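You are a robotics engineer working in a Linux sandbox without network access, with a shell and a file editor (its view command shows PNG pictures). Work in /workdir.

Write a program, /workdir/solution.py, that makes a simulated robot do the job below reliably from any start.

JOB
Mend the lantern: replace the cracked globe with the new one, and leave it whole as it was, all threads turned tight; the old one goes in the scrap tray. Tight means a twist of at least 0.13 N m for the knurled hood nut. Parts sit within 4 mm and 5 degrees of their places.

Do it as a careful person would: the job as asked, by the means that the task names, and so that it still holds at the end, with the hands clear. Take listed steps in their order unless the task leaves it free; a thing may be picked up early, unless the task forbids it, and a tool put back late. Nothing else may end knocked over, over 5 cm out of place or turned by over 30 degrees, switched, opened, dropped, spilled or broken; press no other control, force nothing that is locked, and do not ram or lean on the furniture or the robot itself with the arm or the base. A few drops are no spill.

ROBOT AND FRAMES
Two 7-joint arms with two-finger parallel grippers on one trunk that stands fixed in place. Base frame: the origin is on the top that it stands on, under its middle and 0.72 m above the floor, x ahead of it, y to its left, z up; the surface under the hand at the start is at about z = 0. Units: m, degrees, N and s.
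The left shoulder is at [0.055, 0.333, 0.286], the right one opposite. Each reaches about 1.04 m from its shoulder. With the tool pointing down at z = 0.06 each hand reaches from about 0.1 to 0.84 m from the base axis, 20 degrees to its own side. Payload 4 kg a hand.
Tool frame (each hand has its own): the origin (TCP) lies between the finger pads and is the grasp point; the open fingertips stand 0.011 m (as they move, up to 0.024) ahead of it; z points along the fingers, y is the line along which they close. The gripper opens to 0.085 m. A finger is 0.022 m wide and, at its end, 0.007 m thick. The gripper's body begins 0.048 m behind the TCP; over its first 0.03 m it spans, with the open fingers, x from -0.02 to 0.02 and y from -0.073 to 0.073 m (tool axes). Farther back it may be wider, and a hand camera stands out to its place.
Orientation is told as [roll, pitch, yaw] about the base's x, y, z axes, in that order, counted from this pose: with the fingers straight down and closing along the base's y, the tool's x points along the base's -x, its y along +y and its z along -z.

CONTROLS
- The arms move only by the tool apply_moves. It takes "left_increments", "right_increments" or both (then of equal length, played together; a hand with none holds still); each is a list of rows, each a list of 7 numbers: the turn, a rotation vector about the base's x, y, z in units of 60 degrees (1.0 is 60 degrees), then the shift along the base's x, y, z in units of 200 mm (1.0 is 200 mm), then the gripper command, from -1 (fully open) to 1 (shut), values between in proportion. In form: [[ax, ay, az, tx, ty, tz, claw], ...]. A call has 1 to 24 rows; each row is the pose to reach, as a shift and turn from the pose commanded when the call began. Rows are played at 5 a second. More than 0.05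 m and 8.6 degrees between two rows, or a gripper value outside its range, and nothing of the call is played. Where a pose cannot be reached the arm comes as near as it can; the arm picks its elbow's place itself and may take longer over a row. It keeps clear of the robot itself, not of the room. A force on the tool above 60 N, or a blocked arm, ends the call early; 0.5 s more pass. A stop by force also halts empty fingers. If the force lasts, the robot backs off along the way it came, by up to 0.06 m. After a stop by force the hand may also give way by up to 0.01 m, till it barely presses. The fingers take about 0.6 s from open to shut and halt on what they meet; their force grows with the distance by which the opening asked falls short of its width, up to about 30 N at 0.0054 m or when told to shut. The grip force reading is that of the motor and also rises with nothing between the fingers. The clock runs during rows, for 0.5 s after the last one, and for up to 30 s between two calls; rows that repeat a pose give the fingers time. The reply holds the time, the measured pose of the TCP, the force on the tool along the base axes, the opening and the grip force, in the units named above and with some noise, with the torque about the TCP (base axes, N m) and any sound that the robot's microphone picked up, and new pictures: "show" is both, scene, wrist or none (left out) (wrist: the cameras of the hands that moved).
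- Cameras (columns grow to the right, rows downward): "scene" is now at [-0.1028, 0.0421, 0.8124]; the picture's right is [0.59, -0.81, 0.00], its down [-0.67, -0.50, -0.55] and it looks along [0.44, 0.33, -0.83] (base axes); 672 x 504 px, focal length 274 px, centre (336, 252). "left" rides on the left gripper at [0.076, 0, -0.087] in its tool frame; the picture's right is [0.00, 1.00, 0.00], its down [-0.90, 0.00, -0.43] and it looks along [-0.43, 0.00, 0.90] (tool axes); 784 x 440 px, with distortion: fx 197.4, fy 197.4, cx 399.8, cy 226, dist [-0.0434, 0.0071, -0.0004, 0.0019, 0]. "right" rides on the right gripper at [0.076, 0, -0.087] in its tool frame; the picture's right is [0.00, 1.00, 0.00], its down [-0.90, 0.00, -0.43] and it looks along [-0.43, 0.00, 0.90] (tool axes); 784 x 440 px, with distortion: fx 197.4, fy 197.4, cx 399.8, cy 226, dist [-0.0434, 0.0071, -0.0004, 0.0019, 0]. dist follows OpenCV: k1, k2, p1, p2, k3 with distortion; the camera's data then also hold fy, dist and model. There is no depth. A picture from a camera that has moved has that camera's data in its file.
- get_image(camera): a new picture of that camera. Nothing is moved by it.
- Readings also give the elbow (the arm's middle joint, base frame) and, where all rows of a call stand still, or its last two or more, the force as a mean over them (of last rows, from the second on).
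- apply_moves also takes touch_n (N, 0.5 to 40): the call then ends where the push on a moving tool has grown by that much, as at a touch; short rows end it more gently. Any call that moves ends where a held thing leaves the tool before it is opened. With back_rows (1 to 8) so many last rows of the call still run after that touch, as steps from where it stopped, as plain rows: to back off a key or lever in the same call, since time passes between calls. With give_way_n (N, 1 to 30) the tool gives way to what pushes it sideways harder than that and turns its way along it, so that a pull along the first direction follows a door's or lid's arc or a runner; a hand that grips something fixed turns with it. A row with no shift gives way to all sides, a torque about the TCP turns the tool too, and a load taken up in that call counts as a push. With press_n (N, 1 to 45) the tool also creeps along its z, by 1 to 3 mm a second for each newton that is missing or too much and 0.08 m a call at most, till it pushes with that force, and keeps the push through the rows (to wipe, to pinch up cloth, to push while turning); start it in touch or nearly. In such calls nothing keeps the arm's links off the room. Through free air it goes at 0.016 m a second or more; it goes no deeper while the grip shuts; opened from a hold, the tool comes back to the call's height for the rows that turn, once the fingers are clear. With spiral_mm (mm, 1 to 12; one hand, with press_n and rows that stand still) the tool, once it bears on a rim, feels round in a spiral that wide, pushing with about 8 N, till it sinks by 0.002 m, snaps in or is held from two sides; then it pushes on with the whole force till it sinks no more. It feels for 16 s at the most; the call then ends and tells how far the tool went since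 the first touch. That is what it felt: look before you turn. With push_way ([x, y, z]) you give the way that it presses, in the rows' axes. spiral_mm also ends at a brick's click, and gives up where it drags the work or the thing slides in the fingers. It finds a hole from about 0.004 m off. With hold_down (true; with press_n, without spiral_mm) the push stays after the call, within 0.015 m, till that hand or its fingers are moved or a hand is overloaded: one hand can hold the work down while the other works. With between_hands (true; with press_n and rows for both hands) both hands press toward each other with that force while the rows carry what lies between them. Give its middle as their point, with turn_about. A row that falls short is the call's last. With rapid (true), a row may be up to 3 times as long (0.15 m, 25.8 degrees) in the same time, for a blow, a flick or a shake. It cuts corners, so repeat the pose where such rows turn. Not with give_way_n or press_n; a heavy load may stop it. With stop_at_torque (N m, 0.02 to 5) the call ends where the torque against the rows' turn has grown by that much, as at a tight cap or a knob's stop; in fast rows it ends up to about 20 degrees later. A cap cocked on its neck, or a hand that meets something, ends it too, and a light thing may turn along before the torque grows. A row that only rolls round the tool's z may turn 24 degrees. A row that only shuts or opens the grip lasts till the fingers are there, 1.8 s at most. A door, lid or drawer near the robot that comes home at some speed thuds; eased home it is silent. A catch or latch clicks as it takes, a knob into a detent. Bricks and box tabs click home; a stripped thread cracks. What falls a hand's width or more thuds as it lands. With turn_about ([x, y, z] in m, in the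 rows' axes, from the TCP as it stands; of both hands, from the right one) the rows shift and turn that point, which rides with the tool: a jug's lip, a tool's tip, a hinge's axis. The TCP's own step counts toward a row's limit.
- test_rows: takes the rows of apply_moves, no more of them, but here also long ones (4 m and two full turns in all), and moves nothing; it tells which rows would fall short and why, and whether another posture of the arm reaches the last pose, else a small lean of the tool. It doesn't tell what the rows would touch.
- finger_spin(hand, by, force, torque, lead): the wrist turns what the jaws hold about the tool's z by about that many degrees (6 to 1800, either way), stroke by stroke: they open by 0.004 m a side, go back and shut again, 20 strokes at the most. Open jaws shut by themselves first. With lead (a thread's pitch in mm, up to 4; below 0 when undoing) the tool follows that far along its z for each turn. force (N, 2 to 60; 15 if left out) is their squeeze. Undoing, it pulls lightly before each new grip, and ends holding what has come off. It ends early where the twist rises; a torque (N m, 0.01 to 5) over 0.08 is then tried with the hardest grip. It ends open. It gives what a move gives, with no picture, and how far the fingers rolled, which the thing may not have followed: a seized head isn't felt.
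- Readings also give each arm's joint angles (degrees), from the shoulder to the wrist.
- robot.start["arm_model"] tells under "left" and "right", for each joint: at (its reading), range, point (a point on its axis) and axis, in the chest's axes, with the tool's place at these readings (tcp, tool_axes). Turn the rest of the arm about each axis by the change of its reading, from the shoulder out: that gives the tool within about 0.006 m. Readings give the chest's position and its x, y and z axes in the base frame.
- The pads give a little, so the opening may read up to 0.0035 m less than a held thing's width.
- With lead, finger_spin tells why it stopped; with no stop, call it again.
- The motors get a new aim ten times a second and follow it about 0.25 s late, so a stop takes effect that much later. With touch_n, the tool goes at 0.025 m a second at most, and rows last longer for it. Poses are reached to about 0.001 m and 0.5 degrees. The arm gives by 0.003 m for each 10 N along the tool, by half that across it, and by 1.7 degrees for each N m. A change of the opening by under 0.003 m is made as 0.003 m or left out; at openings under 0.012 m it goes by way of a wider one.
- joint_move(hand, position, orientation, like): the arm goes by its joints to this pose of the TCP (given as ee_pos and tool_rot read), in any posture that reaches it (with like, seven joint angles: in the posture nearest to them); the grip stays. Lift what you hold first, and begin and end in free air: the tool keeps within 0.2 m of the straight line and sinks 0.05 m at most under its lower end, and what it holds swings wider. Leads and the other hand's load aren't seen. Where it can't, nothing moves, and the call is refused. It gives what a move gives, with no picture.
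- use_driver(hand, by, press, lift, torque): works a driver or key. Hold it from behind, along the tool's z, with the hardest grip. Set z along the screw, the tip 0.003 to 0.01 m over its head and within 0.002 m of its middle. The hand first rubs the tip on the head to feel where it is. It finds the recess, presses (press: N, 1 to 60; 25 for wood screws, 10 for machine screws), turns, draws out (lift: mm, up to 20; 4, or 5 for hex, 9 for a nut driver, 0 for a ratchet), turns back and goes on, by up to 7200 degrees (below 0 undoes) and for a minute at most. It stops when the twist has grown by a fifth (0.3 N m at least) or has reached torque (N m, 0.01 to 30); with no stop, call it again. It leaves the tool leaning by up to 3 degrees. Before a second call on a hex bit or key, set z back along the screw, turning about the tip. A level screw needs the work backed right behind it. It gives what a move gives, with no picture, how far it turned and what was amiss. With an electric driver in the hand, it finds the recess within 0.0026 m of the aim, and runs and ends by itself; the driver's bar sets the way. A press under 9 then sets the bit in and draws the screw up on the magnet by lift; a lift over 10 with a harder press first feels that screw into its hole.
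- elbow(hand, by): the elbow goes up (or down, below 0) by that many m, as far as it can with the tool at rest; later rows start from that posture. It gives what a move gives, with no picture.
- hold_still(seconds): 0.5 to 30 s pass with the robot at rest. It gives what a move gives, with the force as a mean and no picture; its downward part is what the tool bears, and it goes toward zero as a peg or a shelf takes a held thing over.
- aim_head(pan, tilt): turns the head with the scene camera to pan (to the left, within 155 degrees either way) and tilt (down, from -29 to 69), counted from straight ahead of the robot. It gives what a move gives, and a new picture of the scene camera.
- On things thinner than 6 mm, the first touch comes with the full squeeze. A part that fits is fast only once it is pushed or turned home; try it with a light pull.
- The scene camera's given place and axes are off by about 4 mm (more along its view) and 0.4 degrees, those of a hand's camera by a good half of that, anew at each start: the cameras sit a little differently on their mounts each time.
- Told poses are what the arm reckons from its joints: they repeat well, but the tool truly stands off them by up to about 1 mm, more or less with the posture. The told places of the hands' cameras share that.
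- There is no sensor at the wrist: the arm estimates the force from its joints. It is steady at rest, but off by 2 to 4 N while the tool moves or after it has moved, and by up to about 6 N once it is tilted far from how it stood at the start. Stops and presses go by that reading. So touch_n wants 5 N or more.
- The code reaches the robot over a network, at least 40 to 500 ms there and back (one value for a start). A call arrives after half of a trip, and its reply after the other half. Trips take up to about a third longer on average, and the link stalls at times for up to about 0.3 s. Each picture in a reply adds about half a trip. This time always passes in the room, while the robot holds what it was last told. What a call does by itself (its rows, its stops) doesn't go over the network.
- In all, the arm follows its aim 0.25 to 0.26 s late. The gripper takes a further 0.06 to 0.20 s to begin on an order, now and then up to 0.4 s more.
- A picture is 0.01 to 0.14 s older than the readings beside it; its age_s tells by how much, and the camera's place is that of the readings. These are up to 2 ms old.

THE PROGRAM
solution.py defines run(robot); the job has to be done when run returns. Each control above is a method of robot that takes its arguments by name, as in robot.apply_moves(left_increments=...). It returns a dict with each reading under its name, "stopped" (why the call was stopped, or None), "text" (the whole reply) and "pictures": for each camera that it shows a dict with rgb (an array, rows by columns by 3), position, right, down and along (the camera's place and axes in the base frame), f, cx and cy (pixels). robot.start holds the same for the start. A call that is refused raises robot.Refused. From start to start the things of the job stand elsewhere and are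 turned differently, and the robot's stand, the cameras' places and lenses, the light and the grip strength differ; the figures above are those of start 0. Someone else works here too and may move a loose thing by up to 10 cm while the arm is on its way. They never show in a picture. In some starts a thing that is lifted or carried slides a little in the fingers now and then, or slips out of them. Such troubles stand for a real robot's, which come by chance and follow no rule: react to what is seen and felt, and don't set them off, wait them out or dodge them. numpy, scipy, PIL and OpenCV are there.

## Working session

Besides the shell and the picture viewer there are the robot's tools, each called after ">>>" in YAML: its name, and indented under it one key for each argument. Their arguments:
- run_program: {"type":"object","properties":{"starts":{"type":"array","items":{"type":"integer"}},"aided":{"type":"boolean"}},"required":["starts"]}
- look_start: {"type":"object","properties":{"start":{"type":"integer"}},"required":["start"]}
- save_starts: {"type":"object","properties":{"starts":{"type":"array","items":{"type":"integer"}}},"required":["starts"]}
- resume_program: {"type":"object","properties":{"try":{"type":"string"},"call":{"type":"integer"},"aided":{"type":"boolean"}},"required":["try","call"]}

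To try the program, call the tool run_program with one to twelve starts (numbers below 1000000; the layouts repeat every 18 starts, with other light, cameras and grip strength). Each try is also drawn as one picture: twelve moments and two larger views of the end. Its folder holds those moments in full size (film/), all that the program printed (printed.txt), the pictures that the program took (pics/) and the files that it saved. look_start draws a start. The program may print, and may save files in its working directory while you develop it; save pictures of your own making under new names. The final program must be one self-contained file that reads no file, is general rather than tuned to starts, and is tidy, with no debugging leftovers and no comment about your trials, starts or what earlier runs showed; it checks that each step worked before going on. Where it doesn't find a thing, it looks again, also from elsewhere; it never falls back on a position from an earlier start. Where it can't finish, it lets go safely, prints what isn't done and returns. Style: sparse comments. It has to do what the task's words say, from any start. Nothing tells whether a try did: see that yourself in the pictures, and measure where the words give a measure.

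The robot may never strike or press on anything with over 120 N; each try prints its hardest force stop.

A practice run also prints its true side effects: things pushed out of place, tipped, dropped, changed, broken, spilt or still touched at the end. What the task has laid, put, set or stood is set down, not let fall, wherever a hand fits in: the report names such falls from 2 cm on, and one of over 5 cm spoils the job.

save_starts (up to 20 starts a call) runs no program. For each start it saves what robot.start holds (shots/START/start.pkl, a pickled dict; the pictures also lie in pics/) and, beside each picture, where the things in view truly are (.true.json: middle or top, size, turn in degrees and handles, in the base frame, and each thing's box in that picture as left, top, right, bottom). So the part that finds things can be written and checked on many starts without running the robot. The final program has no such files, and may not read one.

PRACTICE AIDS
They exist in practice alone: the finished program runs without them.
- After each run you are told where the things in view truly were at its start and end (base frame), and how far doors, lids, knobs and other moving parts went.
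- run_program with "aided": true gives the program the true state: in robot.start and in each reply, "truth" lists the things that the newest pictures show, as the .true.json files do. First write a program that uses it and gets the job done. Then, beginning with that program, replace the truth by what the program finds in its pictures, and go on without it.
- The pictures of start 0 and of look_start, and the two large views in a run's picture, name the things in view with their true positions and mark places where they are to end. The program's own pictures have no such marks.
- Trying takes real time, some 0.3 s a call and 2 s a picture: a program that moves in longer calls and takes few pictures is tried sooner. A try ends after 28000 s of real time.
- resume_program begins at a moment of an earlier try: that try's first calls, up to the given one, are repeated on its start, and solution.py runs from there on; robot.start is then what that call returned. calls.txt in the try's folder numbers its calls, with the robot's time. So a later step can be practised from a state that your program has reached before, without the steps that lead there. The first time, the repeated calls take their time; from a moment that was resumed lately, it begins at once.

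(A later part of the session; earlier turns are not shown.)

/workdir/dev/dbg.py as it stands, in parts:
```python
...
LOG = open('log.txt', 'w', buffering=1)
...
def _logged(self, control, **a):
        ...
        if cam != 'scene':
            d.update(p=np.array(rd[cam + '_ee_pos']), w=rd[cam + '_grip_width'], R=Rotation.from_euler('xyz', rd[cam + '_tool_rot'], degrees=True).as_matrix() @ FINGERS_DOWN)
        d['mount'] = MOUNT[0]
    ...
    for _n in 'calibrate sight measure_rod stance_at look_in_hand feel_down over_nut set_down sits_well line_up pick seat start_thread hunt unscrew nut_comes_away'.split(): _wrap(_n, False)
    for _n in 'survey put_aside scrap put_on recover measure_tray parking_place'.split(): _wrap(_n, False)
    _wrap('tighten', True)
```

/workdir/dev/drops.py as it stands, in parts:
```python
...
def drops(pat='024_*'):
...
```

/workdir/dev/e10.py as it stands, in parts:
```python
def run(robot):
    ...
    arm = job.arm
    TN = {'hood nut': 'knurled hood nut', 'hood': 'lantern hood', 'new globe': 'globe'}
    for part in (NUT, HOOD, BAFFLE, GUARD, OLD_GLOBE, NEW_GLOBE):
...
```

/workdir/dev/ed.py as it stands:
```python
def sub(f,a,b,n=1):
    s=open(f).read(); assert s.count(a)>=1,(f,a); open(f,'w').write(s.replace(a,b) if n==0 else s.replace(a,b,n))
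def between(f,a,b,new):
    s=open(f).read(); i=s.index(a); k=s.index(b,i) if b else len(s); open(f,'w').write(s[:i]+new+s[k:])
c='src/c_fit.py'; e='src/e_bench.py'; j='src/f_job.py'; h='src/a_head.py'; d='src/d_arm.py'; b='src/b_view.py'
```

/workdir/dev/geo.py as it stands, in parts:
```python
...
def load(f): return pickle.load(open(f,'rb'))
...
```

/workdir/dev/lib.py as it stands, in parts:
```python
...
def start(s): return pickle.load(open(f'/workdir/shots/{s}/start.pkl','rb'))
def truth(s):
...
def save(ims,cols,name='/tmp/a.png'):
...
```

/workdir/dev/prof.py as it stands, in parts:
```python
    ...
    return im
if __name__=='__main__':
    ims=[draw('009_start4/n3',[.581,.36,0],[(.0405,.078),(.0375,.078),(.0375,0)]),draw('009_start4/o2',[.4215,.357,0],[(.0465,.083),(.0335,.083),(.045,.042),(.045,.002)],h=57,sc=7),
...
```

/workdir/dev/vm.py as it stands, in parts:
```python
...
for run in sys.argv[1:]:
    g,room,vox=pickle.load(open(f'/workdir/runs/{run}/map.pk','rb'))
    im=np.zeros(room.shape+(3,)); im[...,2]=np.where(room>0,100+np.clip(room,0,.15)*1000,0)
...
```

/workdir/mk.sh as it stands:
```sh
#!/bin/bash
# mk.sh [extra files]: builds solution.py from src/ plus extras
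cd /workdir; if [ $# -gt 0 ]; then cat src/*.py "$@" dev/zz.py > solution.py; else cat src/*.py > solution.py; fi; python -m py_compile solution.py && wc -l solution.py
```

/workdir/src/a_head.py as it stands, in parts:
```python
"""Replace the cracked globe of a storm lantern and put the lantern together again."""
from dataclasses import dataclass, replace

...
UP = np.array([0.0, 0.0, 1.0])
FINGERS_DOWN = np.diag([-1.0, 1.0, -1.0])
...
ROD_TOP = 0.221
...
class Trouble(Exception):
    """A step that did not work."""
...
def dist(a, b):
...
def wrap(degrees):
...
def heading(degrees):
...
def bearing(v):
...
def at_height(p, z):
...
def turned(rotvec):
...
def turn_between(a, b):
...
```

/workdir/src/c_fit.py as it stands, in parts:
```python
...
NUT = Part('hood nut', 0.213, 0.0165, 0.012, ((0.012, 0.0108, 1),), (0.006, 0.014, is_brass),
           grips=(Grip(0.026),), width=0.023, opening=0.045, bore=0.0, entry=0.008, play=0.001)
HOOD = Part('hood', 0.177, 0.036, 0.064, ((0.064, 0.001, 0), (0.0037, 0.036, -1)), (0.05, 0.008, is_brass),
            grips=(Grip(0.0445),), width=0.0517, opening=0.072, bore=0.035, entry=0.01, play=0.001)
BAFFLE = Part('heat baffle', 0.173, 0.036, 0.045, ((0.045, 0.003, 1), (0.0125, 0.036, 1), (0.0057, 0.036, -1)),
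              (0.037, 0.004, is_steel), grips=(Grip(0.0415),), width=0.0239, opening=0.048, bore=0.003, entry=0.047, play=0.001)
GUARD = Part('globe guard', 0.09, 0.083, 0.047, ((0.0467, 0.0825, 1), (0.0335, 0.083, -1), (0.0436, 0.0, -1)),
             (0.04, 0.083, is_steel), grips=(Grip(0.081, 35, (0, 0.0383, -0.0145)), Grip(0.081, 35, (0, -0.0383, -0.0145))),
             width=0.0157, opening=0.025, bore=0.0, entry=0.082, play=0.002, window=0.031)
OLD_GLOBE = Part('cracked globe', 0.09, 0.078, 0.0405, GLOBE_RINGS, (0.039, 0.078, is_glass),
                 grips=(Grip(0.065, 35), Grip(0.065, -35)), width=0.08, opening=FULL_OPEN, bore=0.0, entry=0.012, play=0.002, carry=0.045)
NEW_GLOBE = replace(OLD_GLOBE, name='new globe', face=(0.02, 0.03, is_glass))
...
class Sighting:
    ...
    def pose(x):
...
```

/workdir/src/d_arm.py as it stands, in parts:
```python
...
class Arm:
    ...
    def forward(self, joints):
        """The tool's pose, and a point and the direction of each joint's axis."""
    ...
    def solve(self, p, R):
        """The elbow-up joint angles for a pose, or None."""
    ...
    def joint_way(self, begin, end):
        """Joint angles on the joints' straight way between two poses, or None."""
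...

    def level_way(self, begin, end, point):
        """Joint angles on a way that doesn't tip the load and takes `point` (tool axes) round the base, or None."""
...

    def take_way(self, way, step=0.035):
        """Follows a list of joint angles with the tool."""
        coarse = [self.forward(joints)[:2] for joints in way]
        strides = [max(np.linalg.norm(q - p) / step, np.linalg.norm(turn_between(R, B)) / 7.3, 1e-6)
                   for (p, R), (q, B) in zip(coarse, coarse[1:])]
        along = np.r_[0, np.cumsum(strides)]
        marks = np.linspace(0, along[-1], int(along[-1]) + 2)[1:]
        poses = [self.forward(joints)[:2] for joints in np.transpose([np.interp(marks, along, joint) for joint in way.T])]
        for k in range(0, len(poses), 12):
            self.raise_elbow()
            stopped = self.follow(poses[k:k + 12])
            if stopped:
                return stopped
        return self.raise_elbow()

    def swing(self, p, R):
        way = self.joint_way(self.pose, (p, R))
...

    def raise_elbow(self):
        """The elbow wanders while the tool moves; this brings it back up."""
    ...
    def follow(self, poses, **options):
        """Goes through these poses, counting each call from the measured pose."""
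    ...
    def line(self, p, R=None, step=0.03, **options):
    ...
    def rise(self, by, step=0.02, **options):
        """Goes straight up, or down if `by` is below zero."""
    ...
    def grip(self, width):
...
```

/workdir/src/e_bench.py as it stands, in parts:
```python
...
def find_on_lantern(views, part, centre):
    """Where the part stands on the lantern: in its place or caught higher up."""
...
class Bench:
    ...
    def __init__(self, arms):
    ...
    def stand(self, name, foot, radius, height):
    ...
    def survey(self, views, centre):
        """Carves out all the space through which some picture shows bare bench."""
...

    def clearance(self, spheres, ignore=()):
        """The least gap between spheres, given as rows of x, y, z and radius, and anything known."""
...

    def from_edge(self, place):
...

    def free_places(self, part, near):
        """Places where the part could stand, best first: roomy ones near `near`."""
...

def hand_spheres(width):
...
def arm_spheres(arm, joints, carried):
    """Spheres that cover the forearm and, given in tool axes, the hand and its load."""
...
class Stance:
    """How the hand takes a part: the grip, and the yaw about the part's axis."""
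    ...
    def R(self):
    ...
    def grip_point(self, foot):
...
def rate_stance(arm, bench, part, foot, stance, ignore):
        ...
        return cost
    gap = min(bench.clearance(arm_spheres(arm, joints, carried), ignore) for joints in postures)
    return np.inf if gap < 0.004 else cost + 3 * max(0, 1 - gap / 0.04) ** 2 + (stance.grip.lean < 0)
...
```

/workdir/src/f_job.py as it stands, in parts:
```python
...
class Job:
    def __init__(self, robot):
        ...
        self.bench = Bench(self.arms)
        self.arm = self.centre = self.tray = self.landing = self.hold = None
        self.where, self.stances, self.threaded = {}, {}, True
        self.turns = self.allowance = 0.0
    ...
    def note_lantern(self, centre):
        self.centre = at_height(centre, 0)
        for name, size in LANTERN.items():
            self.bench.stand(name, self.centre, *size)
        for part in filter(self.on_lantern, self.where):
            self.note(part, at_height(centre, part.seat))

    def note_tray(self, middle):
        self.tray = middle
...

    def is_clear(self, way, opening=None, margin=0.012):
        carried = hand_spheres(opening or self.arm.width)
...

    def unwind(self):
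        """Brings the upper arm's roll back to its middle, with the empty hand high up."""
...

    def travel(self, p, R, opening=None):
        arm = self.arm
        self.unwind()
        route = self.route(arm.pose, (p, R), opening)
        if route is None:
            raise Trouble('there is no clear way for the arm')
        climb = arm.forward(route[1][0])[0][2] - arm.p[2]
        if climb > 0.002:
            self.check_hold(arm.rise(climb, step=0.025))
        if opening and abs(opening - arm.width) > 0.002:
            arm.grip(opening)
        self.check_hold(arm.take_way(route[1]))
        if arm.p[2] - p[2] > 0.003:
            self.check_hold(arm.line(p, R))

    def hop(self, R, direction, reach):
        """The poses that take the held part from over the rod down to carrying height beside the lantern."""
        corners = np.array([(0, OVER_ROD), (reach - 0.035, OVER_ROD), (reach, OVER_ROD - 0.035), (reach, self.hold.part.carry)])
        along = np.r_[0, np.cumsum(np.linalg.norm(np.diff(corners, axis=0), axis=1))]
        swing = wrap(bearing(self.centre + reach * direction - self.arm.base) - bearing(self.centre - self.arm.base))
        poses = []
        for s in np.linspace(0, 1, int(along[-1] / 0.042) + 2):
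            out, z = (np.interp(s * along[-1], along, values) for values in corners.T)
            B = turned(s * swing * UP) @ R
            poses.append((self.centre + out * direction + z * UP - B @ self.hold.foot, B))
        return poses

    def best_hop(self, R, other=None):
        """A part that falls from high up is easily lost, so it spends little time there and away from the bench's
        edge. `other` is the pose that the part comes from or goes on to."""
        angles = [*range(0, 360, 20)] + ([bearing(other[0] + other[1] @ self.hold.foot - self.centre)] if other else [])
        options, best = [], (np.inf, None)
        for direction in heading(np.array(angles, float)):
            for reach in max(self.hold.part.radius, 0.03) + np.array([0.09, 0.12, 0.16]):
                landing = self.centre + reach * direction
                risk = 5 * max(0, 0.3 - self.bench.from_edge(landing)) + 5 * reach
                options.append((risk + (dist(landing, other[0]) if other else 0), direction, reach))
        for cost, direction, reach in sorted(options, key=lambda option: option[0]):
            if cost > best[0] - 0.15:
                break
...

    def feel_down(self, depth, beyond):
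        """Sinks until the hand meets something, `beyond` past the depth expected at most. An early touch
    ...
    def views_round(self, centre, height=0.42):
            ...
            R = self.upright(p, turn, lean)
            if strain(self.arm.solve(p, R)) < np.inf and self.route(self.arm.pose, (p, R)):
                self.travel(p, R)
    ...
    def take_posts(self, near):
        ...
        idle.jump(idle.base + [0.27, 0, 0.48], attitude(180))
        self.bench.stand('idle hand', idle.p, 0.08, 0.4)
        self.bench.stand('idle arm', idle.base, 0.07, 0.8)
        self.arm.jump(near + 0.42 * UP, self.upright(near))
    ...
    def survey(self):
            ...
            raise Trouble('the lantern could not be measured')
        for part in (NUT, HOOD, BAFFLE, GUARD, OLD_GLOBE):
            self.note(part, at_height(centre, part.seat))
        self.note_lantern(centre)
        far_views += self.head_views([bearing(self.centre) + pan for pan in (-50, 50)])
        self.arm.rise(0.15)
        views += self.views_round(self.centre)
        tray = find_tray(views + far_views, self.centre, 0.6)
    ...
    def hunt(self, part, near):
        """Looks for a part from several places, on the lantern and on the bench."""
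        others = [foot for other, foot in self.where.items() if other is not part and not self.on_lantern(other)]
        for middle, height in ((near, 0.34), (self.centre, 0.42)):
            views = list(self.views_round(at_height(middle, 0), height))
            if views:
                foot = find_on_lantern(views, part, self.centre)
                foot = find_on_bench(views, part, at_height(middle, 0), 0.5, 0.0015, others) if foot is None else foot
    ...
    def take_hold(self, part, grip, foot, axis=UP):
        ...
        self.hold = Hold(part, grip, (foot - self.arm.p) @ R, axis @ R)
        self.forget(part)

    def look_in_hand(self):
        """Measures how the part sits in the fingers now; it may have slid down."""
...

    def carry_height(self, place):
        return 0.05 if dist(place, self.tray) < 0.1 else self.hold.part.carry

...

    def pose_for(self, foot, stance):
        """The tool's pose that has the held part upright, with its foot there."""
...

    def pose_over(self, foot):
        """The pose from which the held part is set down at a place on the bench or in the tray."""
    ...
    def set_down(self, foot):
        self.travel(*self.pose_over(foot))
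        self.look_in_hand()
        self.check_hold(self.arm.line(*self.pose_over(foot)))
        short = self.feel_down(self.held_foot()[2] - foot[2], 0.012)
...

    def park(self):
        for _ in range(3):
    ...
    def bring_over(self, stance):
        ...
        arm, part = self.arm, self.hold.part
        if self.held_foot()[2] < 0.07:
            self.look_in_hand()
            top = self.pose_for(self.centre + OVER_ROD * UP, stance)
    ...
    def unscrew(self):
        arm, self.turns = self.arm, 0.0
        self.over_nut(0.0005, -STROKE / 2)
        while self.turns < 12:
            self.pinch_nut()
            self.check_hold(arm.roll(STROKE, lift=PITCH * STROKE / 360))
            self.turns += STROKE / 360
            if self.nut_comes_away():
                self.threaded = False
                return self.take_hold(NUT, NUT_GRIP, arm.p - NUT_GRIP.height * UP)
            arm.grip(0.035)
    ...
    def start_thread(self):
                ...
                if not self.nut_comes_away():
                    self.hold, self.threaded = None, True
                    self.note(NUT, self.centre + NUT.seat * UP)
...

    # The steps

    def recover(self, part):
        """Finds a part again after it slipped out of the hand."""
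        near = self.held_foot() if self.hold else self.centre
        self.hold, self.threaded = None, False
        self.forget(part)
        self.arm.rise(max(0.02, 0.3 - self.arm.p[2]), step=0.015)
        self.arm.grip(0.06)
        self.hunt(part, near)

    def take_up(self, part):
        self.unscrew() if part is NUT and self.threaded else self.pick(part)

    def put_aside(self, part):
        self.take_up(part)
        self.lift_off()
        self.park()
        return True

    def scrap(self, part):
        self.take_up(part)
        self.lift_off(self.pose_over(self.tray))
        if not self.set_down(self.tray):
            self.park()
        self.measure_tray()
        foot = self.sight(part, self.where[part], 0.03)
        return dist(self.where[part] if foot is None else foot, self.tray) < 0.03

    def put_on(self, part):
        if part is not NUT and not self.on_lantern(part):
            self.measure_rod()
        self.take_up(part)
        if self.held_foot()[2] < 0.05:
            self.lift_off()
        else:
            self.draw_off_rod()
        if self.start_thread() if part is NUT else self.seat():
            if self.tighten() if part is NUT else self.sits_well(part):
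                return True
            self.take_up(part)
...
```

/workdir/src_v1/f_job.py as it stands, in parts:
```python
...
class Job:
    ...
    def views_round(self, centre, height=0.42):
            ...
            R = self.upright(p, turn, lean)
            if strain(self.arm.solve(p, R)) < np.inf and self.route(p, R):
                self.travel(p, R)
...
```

```bash
cd /workdir; python - <<'E'
exec(open('/workdir/dev/ed.py').read())
sub(j,"            self.threaded = False\n                return self.take_hold","            self.turns = max(self.turns, turns)\n                return self.take_hold")
sub(j,"""        arm, self.turns = self.arm, 0.0
        self.over_nut(0.0005, -STROKE / 2)
        while self.turns < 12:
""","""        arm, turns = self.arm, 0.0
        self.over_nut(self.where[NUT][2] - NUT.seat + 0.0005, -STROKE / 2)
        while turns < 12:
""")
sub(j,"            self.turns += STROKE / 360\n            if self.nut","            turns += STROKE / 360\n            if self.nut")
sub(j,"self.hold, self.threaded = None, True","self.hold = None")
sub(j,"self.where, self.stances, self.threaded = {}, {}, True","self.where, self.stances = {}, {}")
sub(j,"""            self.note(part, at_height(centre, part.seat))

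    def note_tray""","""            self.note(part, self.where[part] + shift)

    def note_tray""")
sub(j,"""        self.centre = at_height(centre, 0)
        for name""","""        shift, self.centre = at_height(centre - self.centre, 0), at_height(centre, 0)
        for name""")
sub(j,"""        for part in (NUT, HOOD, BAFFLE, GUARD, OLD_GLOBE):
            self.note(part, at_height(centre, part.seat))
        self.note_lantern(centre)
""","""        self.note_lantern(centre)
        for part in (NUT, HOOD, BAFFLE, GUARD, OLD_GLOBE):
            self.note(part, at_height(centre, part.seat))
""")
sub(j,"self.arm = self.centre = self.tray = self.landing = self.hold = None","self.arm = self.tray = self.hold = None\n        self.centre = self.landing = self.lost_at = np.zeros(3)")
sub(j,"if not self.on_lantern(other)]","XX") if 0 else None
sub(j,"        others = [foot for other, foot in self.where.items() if other is not part and not self.on_lantern(other)]\n","        self.forget(part)\n        others = [self.centre, *self.where.values()]\n")
sub(j,"foot = find_on_lantern(views, part, self.centre)","foot = None if part is NEW_GLOBE and self.on_lantern(OLD_GLOBE) else find_on_lantern(views, part, self.centre)")
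between(j,"    # The steps",None,'''    # The steps

    def take_up(self, part):
        if part is NUT and dist(self.where[NUT], self.centre) < 0.004:
            self.unscrew()
        else:
            self.pick(part)

    def put_aside(self, part):
        self.take_up(part)
        self.lift_off()
        self.park()
        return True

    def scrap(self, part):
        self.measure_tray()
        self.take_up(part)
        self.lift_off(self.pose_over(self.tray))
        if not self.set_down(self.tray):
            return False
        self.measure_tray()
        foot = self.sight(part, self.where[part], 0.03)
        return dist(self.where[part] if foot is None else foot, self.tray) < 0.03

    def put_on(self, part):
        if part is not NUT and not self.on_lantern(part):
            self.measure_rod()
        self.take_up(part)
        if self.held_foot()[2] < 0.05:
            self.lift_off()
        else:
            self.draw_off_rod()
        if part is NUT:
            return self.start_thread() and self.tighten()
        return self.seat() and self.sits_well(part)

    def empty_hand(self):
        if self.hold:
            self.check_hold()
            self.lift_off()
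            self.park()

    def back_away(self, part):
        """Notes the loss of a part that slipped out and lifts the hand clear of it."""
        self.lost_at, self.hold = self.held_foot() if self.hold else self.centre, None
        self.forget(part)
        self.arm.rise(max(0.02, 0.3 - self.arm.p[2]), step=0.015)
        self.arm.grip(0.06)

    def step(self, action, part):
        """Tries a step until it has worked; a part that slips out is found and taken up again."""
        setbacks = []
        while len(setbacks) < 10 and sum(not isinstance(setback, Dropped) for setback in setbacks) < 4:
            try:
                self.empty_hand()
                if part not in self.where:
                    self.hunt(part, self.lost_at)
                if action(part):
                    return
                setbacks.append(Trouble(f'the {part.name} did not go into its place'))
            except Dropped as setback:
                setbacks.append(setback)
                self.back_away(part)
            except Trouble as setback:
                setbacks.append(setback)
        raise setbacks[-1]

    def withdraw(self):
        """Sets down what is still held and takes the hand clear."""
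        arm = self.arm
        try:
            self.empty_hand()
        except Trouble:
            if self.hold and arm.width > self.hold.part.width - 0.006:
                arm.rise(-self.held_foot()[2] - 0.01, step=0.004, touch_n=TOUCH)
                arm.grip(self.hold.part.opening)
        arm.rise(max(0.02, 0.36 - arm.p[2]))


def run(robot):
    job = Job(robot)
    steps = [(job.put_aside, part, f'take off the {part.name}') for part in (NUT, HOOD, BAFFLE, GUARD)]
    steps += [(job.scrap, OLD_GLOBE, 'put the cracked globe in the scrap tray')]
    steps += [(job.put_on, part, f'put on the {part.name}') for part in (NEW_GLOBE, GUARD, BAFFLE, HOOD)]
    steps += [(job.put_on, NUT, 'screw the hood nut tight')]
    try:
        job.survey()
        while steps:
            job.step(*steps[0][:2])
            steps.pop(0)
        print('The lantern is mended.')
    except Trouble as trouble:
        print(f'Stopped, because {trouble}. Not done: {", ".join(words for _, _, words in steps)}.')
    if job.arm:
        with suppress(Trouble):
            job.withdraw()
''')
sub(h,"from dataclasses","from contextlib import suppress\nfrom dataclasses")
sub('dev/dbg.py',"put_on recover measure_tray","put_on back_away measure_tray")
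open('dev/dbg.py','a').write('''
def _ti(self, *a):
    Exception.__init__(self, *a); print('TROUBLE', *a, file=LOG); print('TROUBLE', *a)
Trouble.__init__ = _ti
''')
E
./mk.sh dev/dbg.py; cat > dev/sim.py <<'E'
# offline dry run of the planning with a kinematic stand-in for the robot
exec(open('/workdir/dev/drops.py').read())
import time
class Fake:
    class Refused(Exception): pass
def dry(run,verbose=True):
    s=int(run.split('start')[1])%18; T=truth(s); rb=Fake(); rb.start=start(s); job=Job(rb)
    C=at_height(T['lantern hood']['centre'],0); job.arm,idle=sorted(job.arms,key=lambda a:dist(a.base,C)); arm=job.arm
    job.bench.stand('idle hand',idle.base+[.27,0,.48],.08,.4); job.bench.stand('idle arm',idle.base,.07,.8)
    job.note_lantern(C)
    for p in (NUT,HOOD,BAFFLE,GUARD,OLD_GLOBE): job.note(p,at_height(C,p.seat))
    job.note(NEW_GLOBE,at_height(T['globe']['centre'],0)); job.note_tray(np.array(T['scrap']['top']))
    b=job.bench; b.ground,b.room,vox=pickle.load(open(f'/workdir/runs/{run}/map.pk','rb'))[:3]; b.clutter=cKDTree(vox)
    hull=np.zeros(b.room.shape,np.uint8); cv2.fillConvexPoly(hull,cv2.convexHull(np.argwhere(b.room>0)[:,::-1].astype(np.int32)),1); b.inland=ndimage.distance_transform_edt(hull)*.01
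    rd=job.link.readings
    def put(p,R,w=None):
        rd[arm.side+'_ee_pos']=p; rd[arm.side+'_tool_rot']=Rotation.from_matrix(R@FINGERS_DOWN).as_euler('xyz',degrees=True)
        if w: rd[arm.side+'_grip_width']=w
    out=[]; marks=[]
    def grab(part):
        foot=job.where[part]; st=job.stance_at(part,foot)
        if part is NUT and foot[2]>.1: st=Stance(NUT_GRIP,bearing(C-arm.base)+180+120)
        put(st.grip_point(foot),st.R,part.width); job.take_hold(part,st.grip,foot)
    for part in (NUT,HOOD,BAFFLE,GUARD,OLD_GLOBE):
        t0=time.time(); grab(part); on=job.pose_over(job.tray) if part is OLD_GLOBE else None
        h=job.best_hop(arm.R,on); t1=time.time()
        put(*(h[-1] if h else (arm.p+.15*UP,arm.R))); job.landing=job.held_foot()
        foot=job.tray if on else job.parking_place(); r=job.route(arm.pose,job.pose_over(foot))
        out.append(f"{part.name[:5]}:{'%.0f'%(dist(job.landing,C)*100) if h else 'NOHOP'}/e{b.from_edge(job.landing)*100:.0f}/d{dist(foot,job.landing)*100:.0f}/L{r[0]*100:.0f}/{t1-t0:.1f}+{time.time()-t1:.1f}s")
        marks.append((job.landing,foot,part)); job.hold=None; job.note(part,foot)
    out.append('\n     ')
    for part in (NEW_GLOBE,GUARD,BAFFLE,HOOD,NUT):
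        t0=time.time(); foot=job.where[part]; grab(part); put(arm.p+part.carry*UP,arm.R)
        st=Stance(NUT_GRIP,bearing(C-arm.base)+310) if part is NUT else job.stance_at(part,at_height(C,part.seat)); t1=time.time()
        top=job.pose_for(C+OVER_ROD*UP,st); h=job.best_hop(top[1],arm.pose); r=job.route(arm.pose,h[-1] if h else top)
        land=h[-1][0]+h[-1][1]@job.hold.foot if h else C
        out.append(f"{part.name[:5]}:{'%.0f'%(dist(land,C)*100) if h else 'NOHOP'}/e{b.from_edge(land)*100:.0f}/d{dist(foot,land)*100:.0f}/L{r[0]*100:.0f}/{t1-t0:.1f}+{time.time()-t1:.1f}s")
        marks.append((land,foot,part)); job.hold=None; job.note(part,at_height(C,part.seat))
    print(s,*out)
    im=np.zeros(b.room.shape+(3,)); im[...,2]=np.where(b.room>0,140,0); im=cv2.resize(im,None,fx=3.5,fy=3.5,interpolation=cv2.INTER_NEAREST)
    px=lambda p: tuple((((np.array(p[:2])-b.ground[0,0,:2])/.01+.5)*3.5).astype(int))
    for p,r in (((0,0),.05),((.06,.33),.05),((.06,-.33),.05),(C,.064)): cv2.circle(im,px(p),int(r*350),(255,255,255),1)
    for k,(l,f,part) in enumerate(marks):
        col=(0,255,0) if k<5 else (255,80,80); cv2.circle(im,px(f),int(part.radius*350),(255,255,0),1); cv2.line(im,px(l),px(f),col,1); cv2.line(im,px(l),px(C),col,1)
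    return im[::-1][60:-60,60:-60]
if __name__=='__main__':
    runs={}
    for f in sorted(glob.glob('/workdir/runs/02[134]*/map.pk')):
        r=f.split('/')[-2]; runs[int(r.split('start')[1])%18]=r
    want=[int(a) for a in sys.argv[1:]] or sorted(runs)
    save([dry(runs[s]) for s in want],4)
E
time python dev/sim.py 0 1 4 5 7 8 10 17
```

```text
1480 solution.py
0 hood :19/e35/d6/L0/0.2+0.4s hood:15/e29/d21/L3/0.2+0.2s heat :14/e32/d34/L3/0.2+0.3s globe:14/e28/d38/L3/0.6+1.5s crack:13/e27/d20/L0/1.1+0.0s 
      new g:16/e21/d2/L0/0.5+1.1s globe:14/e28/d38/L7/0.0+1.4s heat :14/e32/d34/L3/0.0+1.0s hood:15/e30/d21/L3/0.0+0.4s hood :19/e33/d5/L0/0.0+0.3s
1 hood :15/e26/d12/L0/0.2+0.3s hood:15/e28/d19/L3/0.3+2.8s heat :14/e25/d23/L7/0.3+0.4s globe:17/e26/d29/L7/0.6+3.0s crack:20/e27/d50/L15/2.5+0.1s 
      new g:20/e27/d11/L0/0.6+0.3s globe:17/e26/d29/L3/0.0+1.1s heat :16/e21/d19/L0/0.0+1.0s hood:15/e28/d19/L3/0.0+0.8s hood :19/e25/d8/L0/0.0+0.4s
4 hood :15/e25/d23/L7/0.3+1.2s hood:15/e25/d29/L7/0.3+3.3s heat :13/e25/d16/L0/0.3+0.3s globe:17/e26/d34/L7/0.6+2.5s crack:16/e13/d18/L11/2.7+0.1s 
      new g:20/e27/d10/L0/0.5+0.3s globe:21/e23/d29/L3/0.0+0.8s heat :16/e26/d17/L0/0.0+0.4s hood:18/e21/d23/L0/0.0+0.6s hood :19/e22/d18/L0/0.0+0.4s
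5 hood :15/e19/d7/L0/0.4+0.4s hood:15/e10/d60/L0/0.5+1.2s heat :14/e20/d70/L3/0.4+2.2s globe:14/e20/d31/L3/0.6+0.8s crack:16/e7/d28/L0/1.4+0.0s 
      new g:16/e17/d3/L0/0.6+0.6s globe:14/e20/d31/L3/0.0+1.1s heat :14/e20/d70/L3/0.0+0.8s hood:18/e5/d46/L0/0.0+0.7s hood :19/e13/d3/L0/0.0+0.6s
7 hood :19/e35/d9/L0/0.2+0.5s hood:15/e29/d24/L3/0.2+0.2s heat :14/e32/d37/L3/0.3+0.5s globe:14/e32/d42/L3/0.7+2.4s crack:16/e28/d18/L0/0.8+0.0s 
      new g:16/e25/d12/L0/0.5+1.4s globe:14/e32/d42/L7/0.0+1.8s heat :14/e32/d37/L3/0.0+0.9s hood:15/e30/d24/L3/0.0+0.4s hood :19/e35/d9/L0/0.0+0.2s
8 hood :19/e26/d9/L0/0.4+0.5s hood:15/e11/d40/L3/0.4+0.3s heat :13/e21/d35/L3/0.3+0.3s globe:14/e21/d36/L3/0.7+2.4s crack:13/e21/d17/L11/2.3+0.1s 
      new g:16/e18/d8/L0/0.5+0.6s globe:17/e18/d65/L0/0.0+0.9s heat :13/e21/d35/L7/0.0+1.4s hood:18/e6/d46/L7/0.0+2.2s hood :19/e26/d9/L0/0.0+0.4s
10 hood :19/e30/d11/L0/0.3+0.3s hood:15/e29/d19/L3/0.5+3.1s heat :14/e28/d49/L23/0.3+4.6s globe:14/e16/d22/L7/0.8+3.2s crack:16/e11/d42/L15/2.4+0.1s 
      new g:20/e27/d5/L0/0.5+0.4s globe:21/e28/d20/L0/0.0+0.3s heat :16/e26/d21/L0/0.0+0.2s hood:15/e29/d19/L3/0.0+0.8s hood :19/e30/d11/L0/0.0+0.4s
17 hood :19/e35/d7/L0/0.2+0.4s hood:15/e29/d22/L3/0.2+0.2s heat :14/e28/d23/L3/0.3+0.6s globe:14/e23/d33/L3/0.7+1.2s crack:16/e29/d18/L0/0.9+0.0s 
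      new g:16/e18/d10/L0/0.5+1.6s globe:14/e26/d33/L3/0.0+0.6s heat :14/e28/d23/L3/0.0+0.6s hood:15/e31/d22/L3/0.0+0.5s hood :19/e30/d10/L0/0.0+0.4s
real	1m44.862s
user	1m38.846s
sys	0m0.251s
```

View /tmp/a.png

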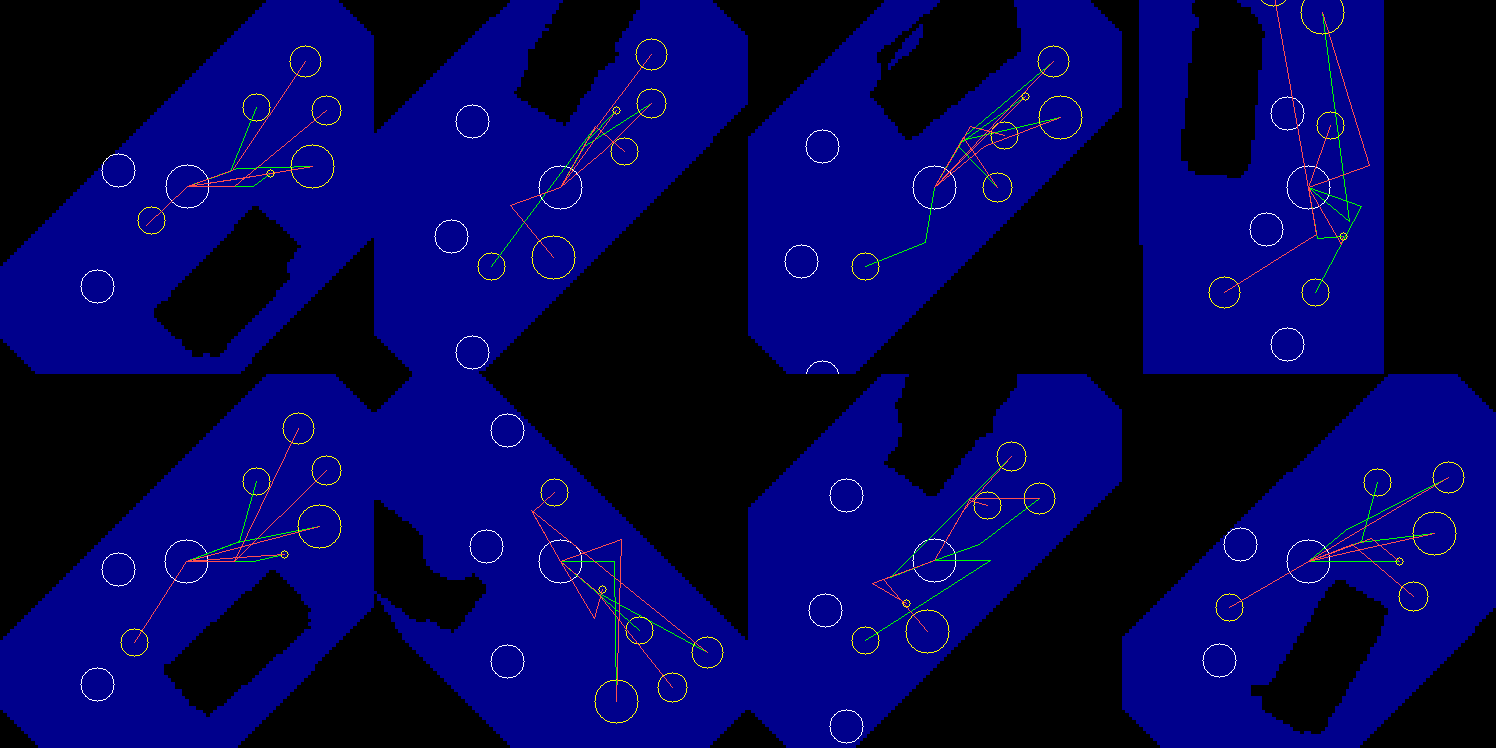

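```bash
cd /workdir; python - <<'E'
exec(open('/workdir/dev/ed.py').read())
between(d,'    def level_way','    def swing(','''    def take_way(self, way, step=0.035):
        """Follows a list of joint angles with the tool, pausing only at its lower end."""
        along = row_counts([self.forward(joints)[:2] for joints in way], step, 7.3)
        marks = np.linspace(0, along[-1], int(along[-1]) + 2)[1:]
        poses = [self.forward(joints)[:2] for joints in np.transpose([np.interp(marks, along, joint) for joint in way.T])]
        first = -(-len(poses) % 14) if poses[-1][0][2] > poses[0][0][2] else 0
        for k in range(first, len(poses), 14):
            self.raise_elbow()
            stopped = self.follow(poses[max(k, 0):k + 14])
            if stopped:
                return stopped
        return self.raise_elbow()

''')
open(h,'a').write('''def row_counts(poses, step, turn):
    """How many rows of this length and turn it takes to get to each of the poses."""
    return np.cumsum([0] + [max(np.linalg.norm(q - p) / step, np.linalg.norm(turn_between(R, B)) / turn, 1e-6)
                            for (p, R), (q, B) in zip(poses, poses[1:])])


''')
between(e,'    def clearance','    def free_places','''    def gaps(self, spheres, ignore=()):
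        """The gap between each sphere, given as x, y, z and radius, and anything known."""
        centres = spheres[..., :3]
        gaps = np.inf if self.clutter is None else self.clutter.query(centres, distance_upper_bound=0.1)[0] - 0.005
        for name, (foot, radius, height) in self.posts.items():
            if name not in ignore:
                beside = np.linalg.norm(centres[..., :2] - foot[:2], axis=-1) - radius
                above = np.abs(centres[..., 2] - foot[2] - height / 2) - height / 2
                gaps = np.minimum(gaps, np.hypot(beside.clip(0), above.clip(0)))
        return gaps - spheres[..., 3]

    def lift_needed(self, spheres):
        """How far up the spheres must be so that they and all the space above them are free."""
        lifts = np.arange(0, 0.34, 0.01)
        raised = spheres + lifts[:, None, None] * [0, 0, 1, 0]
        blocked = (self.gaps(raised).min(1) < 0.015) | ((raised[..., 2] - raised[..., 3]).min(1) < 0.015)
        return lifts[blocked].max(initial=-0.01) + 0.01

    def from_edge(self, place):
        column, row = np.round((place - self.ground[0, 0])[:2] / self.STEP).astype(int).clip(0, len(self.ground) - 1)
        return self.inland[row, column]

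''')
sub(e,"bench.clearance(arm_spheres(arm, joints, carried), ignore)","bench.gaps(arm_spheres(arm, joints, carried), ignore).min()")
between(j,'    def is_clear','    def unwind','''    def solids(self, opening=None):
        """Spheres, in tool axes, that cover the hand and what it holds."""
        hand = hand_spheres(opening or self.arm.width)
        return np.vstack([hand, self.hold.spheres()]) if self.hold else hand

    def is_clear(self, way, opening=None, margin=0.012):
        solids = self.solids(opening)
        return all(self.bench.gaps(arm_spheres(self.arm, joints, solids)).min() > margin for joints in way)

    def route(self, p, R, opening=None):
        """The joints' way across to a pose at the least height that is clear, or None."""
        arm = self.arm
        for floor in (0, 0.12, 0.18, 0.24, 0.28, 0.32, 0.36, 0.41, 0.47):
            way = arm.joint_way(*((at_height(q, max(q[2], floor)), B) for q, B in (arm.pose, (p, R))))
            if way is not None and self.is_clear(way, opening) and (floor > 0.2 or not self.hold):
                return way
        return None

    def track(self, begin, end, bow):
        """Level poses that take the held part across, straight or bowed round the arm's base; it is turned
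        only away from the lantern."""
        arm, foot, s = self.arm, self.hold.foot, np.linspace(0, 1, 81)
        a, b = (p + R @ foot for p, R in (begin, end))
        swing = wrap(bearing(b - arm.base) - bearing(a - arm.base))
        arc = arm.base + np.linspace(dist(a, arm.base), dist(b, arm.base), 81)[:, None] * heading(bearing(a - arm.base) + s * swing)
        feet = arc if bow else np.linspace(a, b, 81)
        feet[:, 2] = min(a[2], b[2])
        shares = np.cumsum(np.r_[0, 1e-3 + (np.linalg.norm(feet[1:, :2] - self.centre[:2], axis=1) > 0.13)])
        roll = (arm.solve(*begin)[6] - arm.solve(*end)[6]) * arm.handedness
        rest = turn_between(turned((swing + roll) * UP) @ begin[1], end[1])
        turns = [turned(share * rest) @ turned((t * swing + share * roll) * UP) @ begin[1] for t, share in zip(s, shares / shares[-1])]
        poses = [(place - R @ foot, R) for place, R in zip(feet, turns)]
        along = row_counts(poses, 0.015, 10)
        return [poses[k] for k in np.unique(np.r_[0, np.searchsorted(along, np.arange(along[-1])), 80])]

    def low_way(self, begin, end):
        """The way that carries the held part lowest and farthest from the bench's edge, since a part that falls
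        far is easily lost. Gives a measure of that risk and the joint angles."""
        arm, hold, solids, best = self.arm, self.hold, self.solids(), (np.inf, None)
        if arm.joint_way(begin, end) is None:
            return best
        for bow in (False, True):
            level = self.track(begin, end, bow)
            feet = np.array([p + R @ hold.foot for p, R in level])
            lifts = np.array([self.bench.lift_needed(np.c_[p + solids[:, :3] @ R.T, solids[:, 3]]) for p, R in level])
            over_rod = np.linalg.norm(feet[:, :2] - self.centre[:2], axis=1) < hold.part.radius + 0.025
            lifts = ndimage.grey_closing(np.where(over_rod, np.maximum(lifts, OVER_ROD - feet[0, 2]), lifts), 5)
            poses = [begin]
            for k, (p, R) in enumerate(level):
                poses += [(p + lift * UP, R) for lift in (lifts[max(k - 1, 0):k + 1].max(), lifts[k:k + 2].max())]
            poses.append(end)
            feet = np.array([p + R @ hold.foot for p, R in poses])
            edge = np.array([self.bench.from_edge(foot) for foot in feet])
            loss = 0.08 + 8 * (0.1 - edge).clip(0) + ((feet[:, 2] - 0.04) / 0.12).clip(0, 1) * (1 + 5 * (0.22 - edge).clip(0))
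            risk = np.trapezoid(loss, row_counts(poses, 0.042, 7.3))
            if risk < best[0]:
                way = [arm.solve(*pose) for pose in poses]
                if max(map(strain, way[2:-2])) < np.inf and np.abs(np.diff(way, axis=0)).max() < 90 and self.is_clear(way[1:-1], margin=0.008):
                    best = risk, np.array(way)
        return best

''')
between(j,'    def travel(self','    def feel_down','''    def travel(self, p, R, opening=None):
        arm = self.arm
        self.unwind()
        way = self.route(p, R, opening)
        if way is None:
            raise Trouble('there is no clear way for the arm')
        climb = arm.forward(way[0])[0][2] - arm.p[2]
        if climb > 0.002:
            self.check_hold(arm.rise(climb))
        if opening and abs(opening - arm.width) > 0.002:
            arm.grip(opening)
        self.check_hold(arm.take_way(way))
        if arm.p[2] - p[2] > 0.003:
            self.check_hold(arm.line(p, R))

    def lifted_pose(self):
        """Where the hand is once the held part is off the rod, or at carrying height."""
        foot, (p, R) = self.held_foot(), self.arm.pose
        return p + max((OVER_ROD if foot[2] > 0.07 else self.carry_height(foot)) - foot[2], 0) * UP, R

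    def carry_height(self, place):
        return 0.054 if dist(place, self.tray) < 0.1 else self.hold.part.carry

    def lift(self):
        arm, (p, _) = self.arm, self.lifted_pose()
        self.check_hold(arm.rise(min(0.02, p[2] - arm.p[2]), step=0.005))
        if p[2] - arm.p[2] > 0.003:
            self.check_hold(arm.rise(p[2] - arm.p[2], step=0.012))

    def carry(self, p, R):
        """Lifts the held part and takes it to a pose."""
        _, way = self.low_way(self.lifted_pose(), (p, R))
        self.lift()
        if way is None:
            self.travel(p, R)
        else:
            self.check_hold(self.arm.take_way(way, step=0.042))

''')
sub(j,"self.route(self.arm.pose, (p, R)):","self.route(p, R):")
between(j,'    def carry_height(self, place):\n        return 0.05 if','    def pose_for','')
between(j,'    def pose_over','    def park(self','''    def pose_over(self, foot, stance):
        return self.pose_for(at_height(foot, self.carry_height(foot)), stance)

    def set_down(self, foot):
        """Stands the held part on the bench or in the tray."""
        stance = self.stance_at(self.hold.part, foot)
        self.carry(*self.pose_over(foot, stance))
        self.look_in_hand()
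        self.check_hold(self.arm.line(*self.pose_over(foot, stance)))
        short = self.feel_down(self.held_foot()[2] - foot[2], 0.012)
        if short is not None and short < 0.012:
            self.let_go(foot)
            return True
        self.arm.rise(0.03)
        return False

    def parking_place(self):
        """A free place that the held part gets to with ease and at little risk, out of the globes' ways."""
        part, base, begin, options = self.hold.part, self.arm.base, self.lifted_pose(), []
        ends = [self.tray] + ([self.where[NEW_GLOBE]] if NEW_GLOBE in self.where else [])
        lanes = np.vstack([np.linspace(self.centre, end, 12) for end in ends])
        for foot in self.bench.free_places(part, self.held_foot()):
            if 0.24 < dist(foot, base) < 0.72 and all(dist(foot, other) > 0.06 for _, other in options):
                cost, stance = best_stance(self.arm, self.bench, part, foot, (), (self.hold.grip,))
                if cost < np.inf:
                    end = self.pose_over(foot, stance)
                    cost = 2 * cost + min(self.low_way(begin, end)[0], np.inf if self.route(*end) is None else 30)
                in_lane = max(0, 0.06 + part.radius - min(dist(foot, spot) for spot in lanes))
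                options.append((cost + 500 * in_lane * part.height + 40 * max(0, 0.15 + part.radius - dist(foot, self.centre)), foot))
                if len(options) > 24 or (len(options) > 11 and min(cost for cost, _ in options) < 10):
                    break
        cost, foot = min(options, key=lambda option: option[0], default=(np.inf, None))
        if cost == np.inf:
            raise Trouble(f'there is no free place for the {part.name}')
        return foot

''')
between(j,"        if self.held_foot()[2] < 0.07:\n            self.look","        self.look_in_hand()\n        p, R = self.pose_for(self.centre + (ROD_TOP + 0.015)","""        if dist(self.held_foot(), self.centre) > 0.04:
            self.carry(*self.pose_for(self.centre + OVER_ROD * UP, stance))
        else:
            self.lift()
""")
sub(j,"        self.lift_off()\n        self.park()\n        return True","        self.park()\n        return True")
sub(j,"        self.lift_off(self.pose_over(self.tray))\n","")
sub(j,"""        if self.held_foot()[2] < 0.05:
            self.lift_off()
        else:
            self.draw_off_rod()
""","")
sub(j,"            self.lift_off()\n","")
sub(j,"self.centre = self.landing = self.lost_at","self.centre = self.lost_at")
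s=open('dev/sim.py').read()
i=s.index("    for part in (NUT,HOOD,BAFFLE,GUARD,OLD_GLOBE):\n        t0"); k=s.index("    print(s,*out)")
s=s[:i]+'''    def rec(part,end,t0,col):
        t1=time.time(); risk,way=job.low_way(job.lifted_pose(),end)
        F=np.array([(lambda p,R,*_:p+R@job.hold.foot)(*arm.forward(q)) for q in way]) if way is not None else np.zeros((0,3))
        n=row_counts([arm.forward(q)[:2] for q in way],.042,7.3)[-1] if way is not None else 0
        out.append(f"{part.name[:5]}:{risk:.1f}/n{n:.0f}/{t1-t0:.1f}+{time.time()-t1:.1f}s"); marks.append((F,foot,part)); job.hold=None
    for part in (NUT,HOOD,BAFFLE,GUARD,OLD_GLOBE):
        t0=time.time(); grab(part); foot=job.tray if part is OLD_GLOBE else job.parking_place()
        rec(part,job.pose_over(foot,job.stance_at(part,foot)),t0,0); job.note(part,foot)
    out.append('\\n     ')
    for part in (NEW_GLOBE,GUARD,BAFFLE,HOOD,NUT):
        t0=time.time(); foot=job.where[part]; grab(part)
        st=Stance(NUT_GRIP,bearing(C-arm.base)+310) if part is NUT else job.stance_at(part,at_height(C,part.seat))
        rec(part,job.pose_for(C+OVER_ROD*UP,st),t0,1); job.note(part,at_height(C,part.seat))
'''+s[k:]
s=s.replace("col=(0,255,0) if k<5 else (255,80,80); cv2.circle(im,px(f),int(part.radius*350),(255,255,0),1); cv2.line(im,px(l),px(f),col,1); cv2.line(im,px(l),px(C),col,1)","cv2.circle(im,px(f),int(part.radius*350),(255,255,0),1)\n        for a,b_ in zip(l,l[1:]): cv2.line(im,px(a),px(b_),(0,255,0) if a[2]<.06 else (255,255,0) if a[2]<.12 else (255,60,60),1)")
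open('dev/sim.py','w').write(s)
E
tail -c 400 src/a_head.py; time python dev/sim.py 0 1 4 5 7 8 10 17
```

```text
 to `axis`."""
    return turned(unit(np.cross(UP, axis) + [1e-9, 0, 0]) * tilt_of(axis))


def row_counts(poses, step, turn):
    """How many rows of this length and turn it takes to get to each of the poses."""
    return np.cumsum([0] + [max(np.linalg.norm(q - p) / step, np.linalg.norm(turn_between(R, B)) / turn, 1e-6)
                            for (p, R), (q, B) in zip(poses, poses[1:])])


0 hood :9.4/n20/4.4+0.3s hood:7.8/n12/4.1+0.2s heat :8.2/n17/4.3+0.2s globe:8.8/n16/7.7+0.3s crack:7.8/n12/0.4+0.4s 
      new g:10.2/n16/0.5+0.2s globe:8.8/n15/0.0+0.2s heat :10.3/n19/0.0+0.3s hood:7.8/n12/0.0+0.3s hood :9.7/n21/0.0+0.5s
1 hood :7.6/n13/2.9+0.2s hood:9.5/n16/4.2+0.4s heat :8.2/n14/2.6+0.3s globe:9.5/n11/9.1+0.2s crack:inf/n0/0.4+0.3s 
      new g:8.4/n12/0.4+0.1s globe:9.5/n11/0.0+0.2s heat :7.7/n14/0.0+0.3s hood:8.0/n17/0.0+0.4s hood :8.5/n15/0.0+0.2s
4 hood :9.9/n14/9.5+0.4s hood:9.0/n17/3.8+0.4s heat :9.2/n9/4.7+0.2s globe:9.4/n11/8.5+0.3s crack:inf/n0/0.4+0.5s 
      new g:7.8/n11/0.5+0.3s globe:9.3/n11/0.0+0.3s heat :9.2/n9/0.0+0.3s hood:12.4/n17/0.0+0.4s hood :8.5/n15/0.0+0.4s
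5 hood :15.9/n24/3.0+0.2s hood:21.4/n25/6.3+0.4s heat :9.4/n9/4.9+0.1s globe:13.4/n17/12.8+0.2s crack:7.9/n12/0.4+0.1s 
      new g:10.6/n12/0.4+0.1s globe:15.0/n17/0.0+0.2s heat :10.2/n9/0.0+0.1s hood:21.5/n25/0.0+0.4s hood :15.8/n25/0.0+0.1s
7 hood :8.8/n16/3.2+0.4s hood:8.1/n14/4.2+0.4s heat :7.2/n9/4.3+0.2s globe:8.5/n17/7.9+0.3s crack:7.9/n12/0.4+0.2s 
      new g:10.1/n16/0.5+0.2s globe:9.1/n16/0.0+0.3s heat :7.2/n9/0.0+0.2s hood:8.1/n14/0.0+0.3s hood :8.6/n18/0.0+0.3s
8 hood :14.3/n31/3.0+0.2s hood:8.5/n17/2.1+0.2s heat :7.5/n11/1.5+0.1s globe:9.0/n17/5.2+0.2s crack:inf/n0/0.3+0.2s 
      new g:8.8/n10/0.3+0.1s globe:12.9/n18/0.0+0.2s heat :7.5/n11/0.0+0.1s hood:11.4/n17/0.0+0.2s hood :11.2/n33/0.0+0.2s
10 hood :11.3/n20/5.5+0.3s hood:10.0/n14/5.8+0.3s heat :9.0/n11/2.4+0.1s globe:9.3/n11/9.6+0.2s crack:inf/n0/0.4+0.3s 
      new g:7.9/n12/0.4+0.2s globe:9.3/n11/0.0+0.2s heat :9.0/n11/0.0+0.2s hood:7.7/n14/0.0+0.3s hood :9.0/n21/0.0+0.3s
17 hood :9.9/n23/4.0+0.2s hood:7.8/n10/3.7+0.1s heat :8.3/n15/3.8+0.2s globe:8.6/n16/7.1+0.2s crack:7.7/n12/0.4+0.2s 
      new g:11.1/n15/0.5+0.2s globe:9.1/n17/0.0+0.3s heat :8.3/n15/0.0+0.3s hood:7.8/n10/0.0+0.1s hood :9.8/n25/0.0+0.3s
real	3m14.051s
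user	3m10.219s
sys	0m0.229s
```

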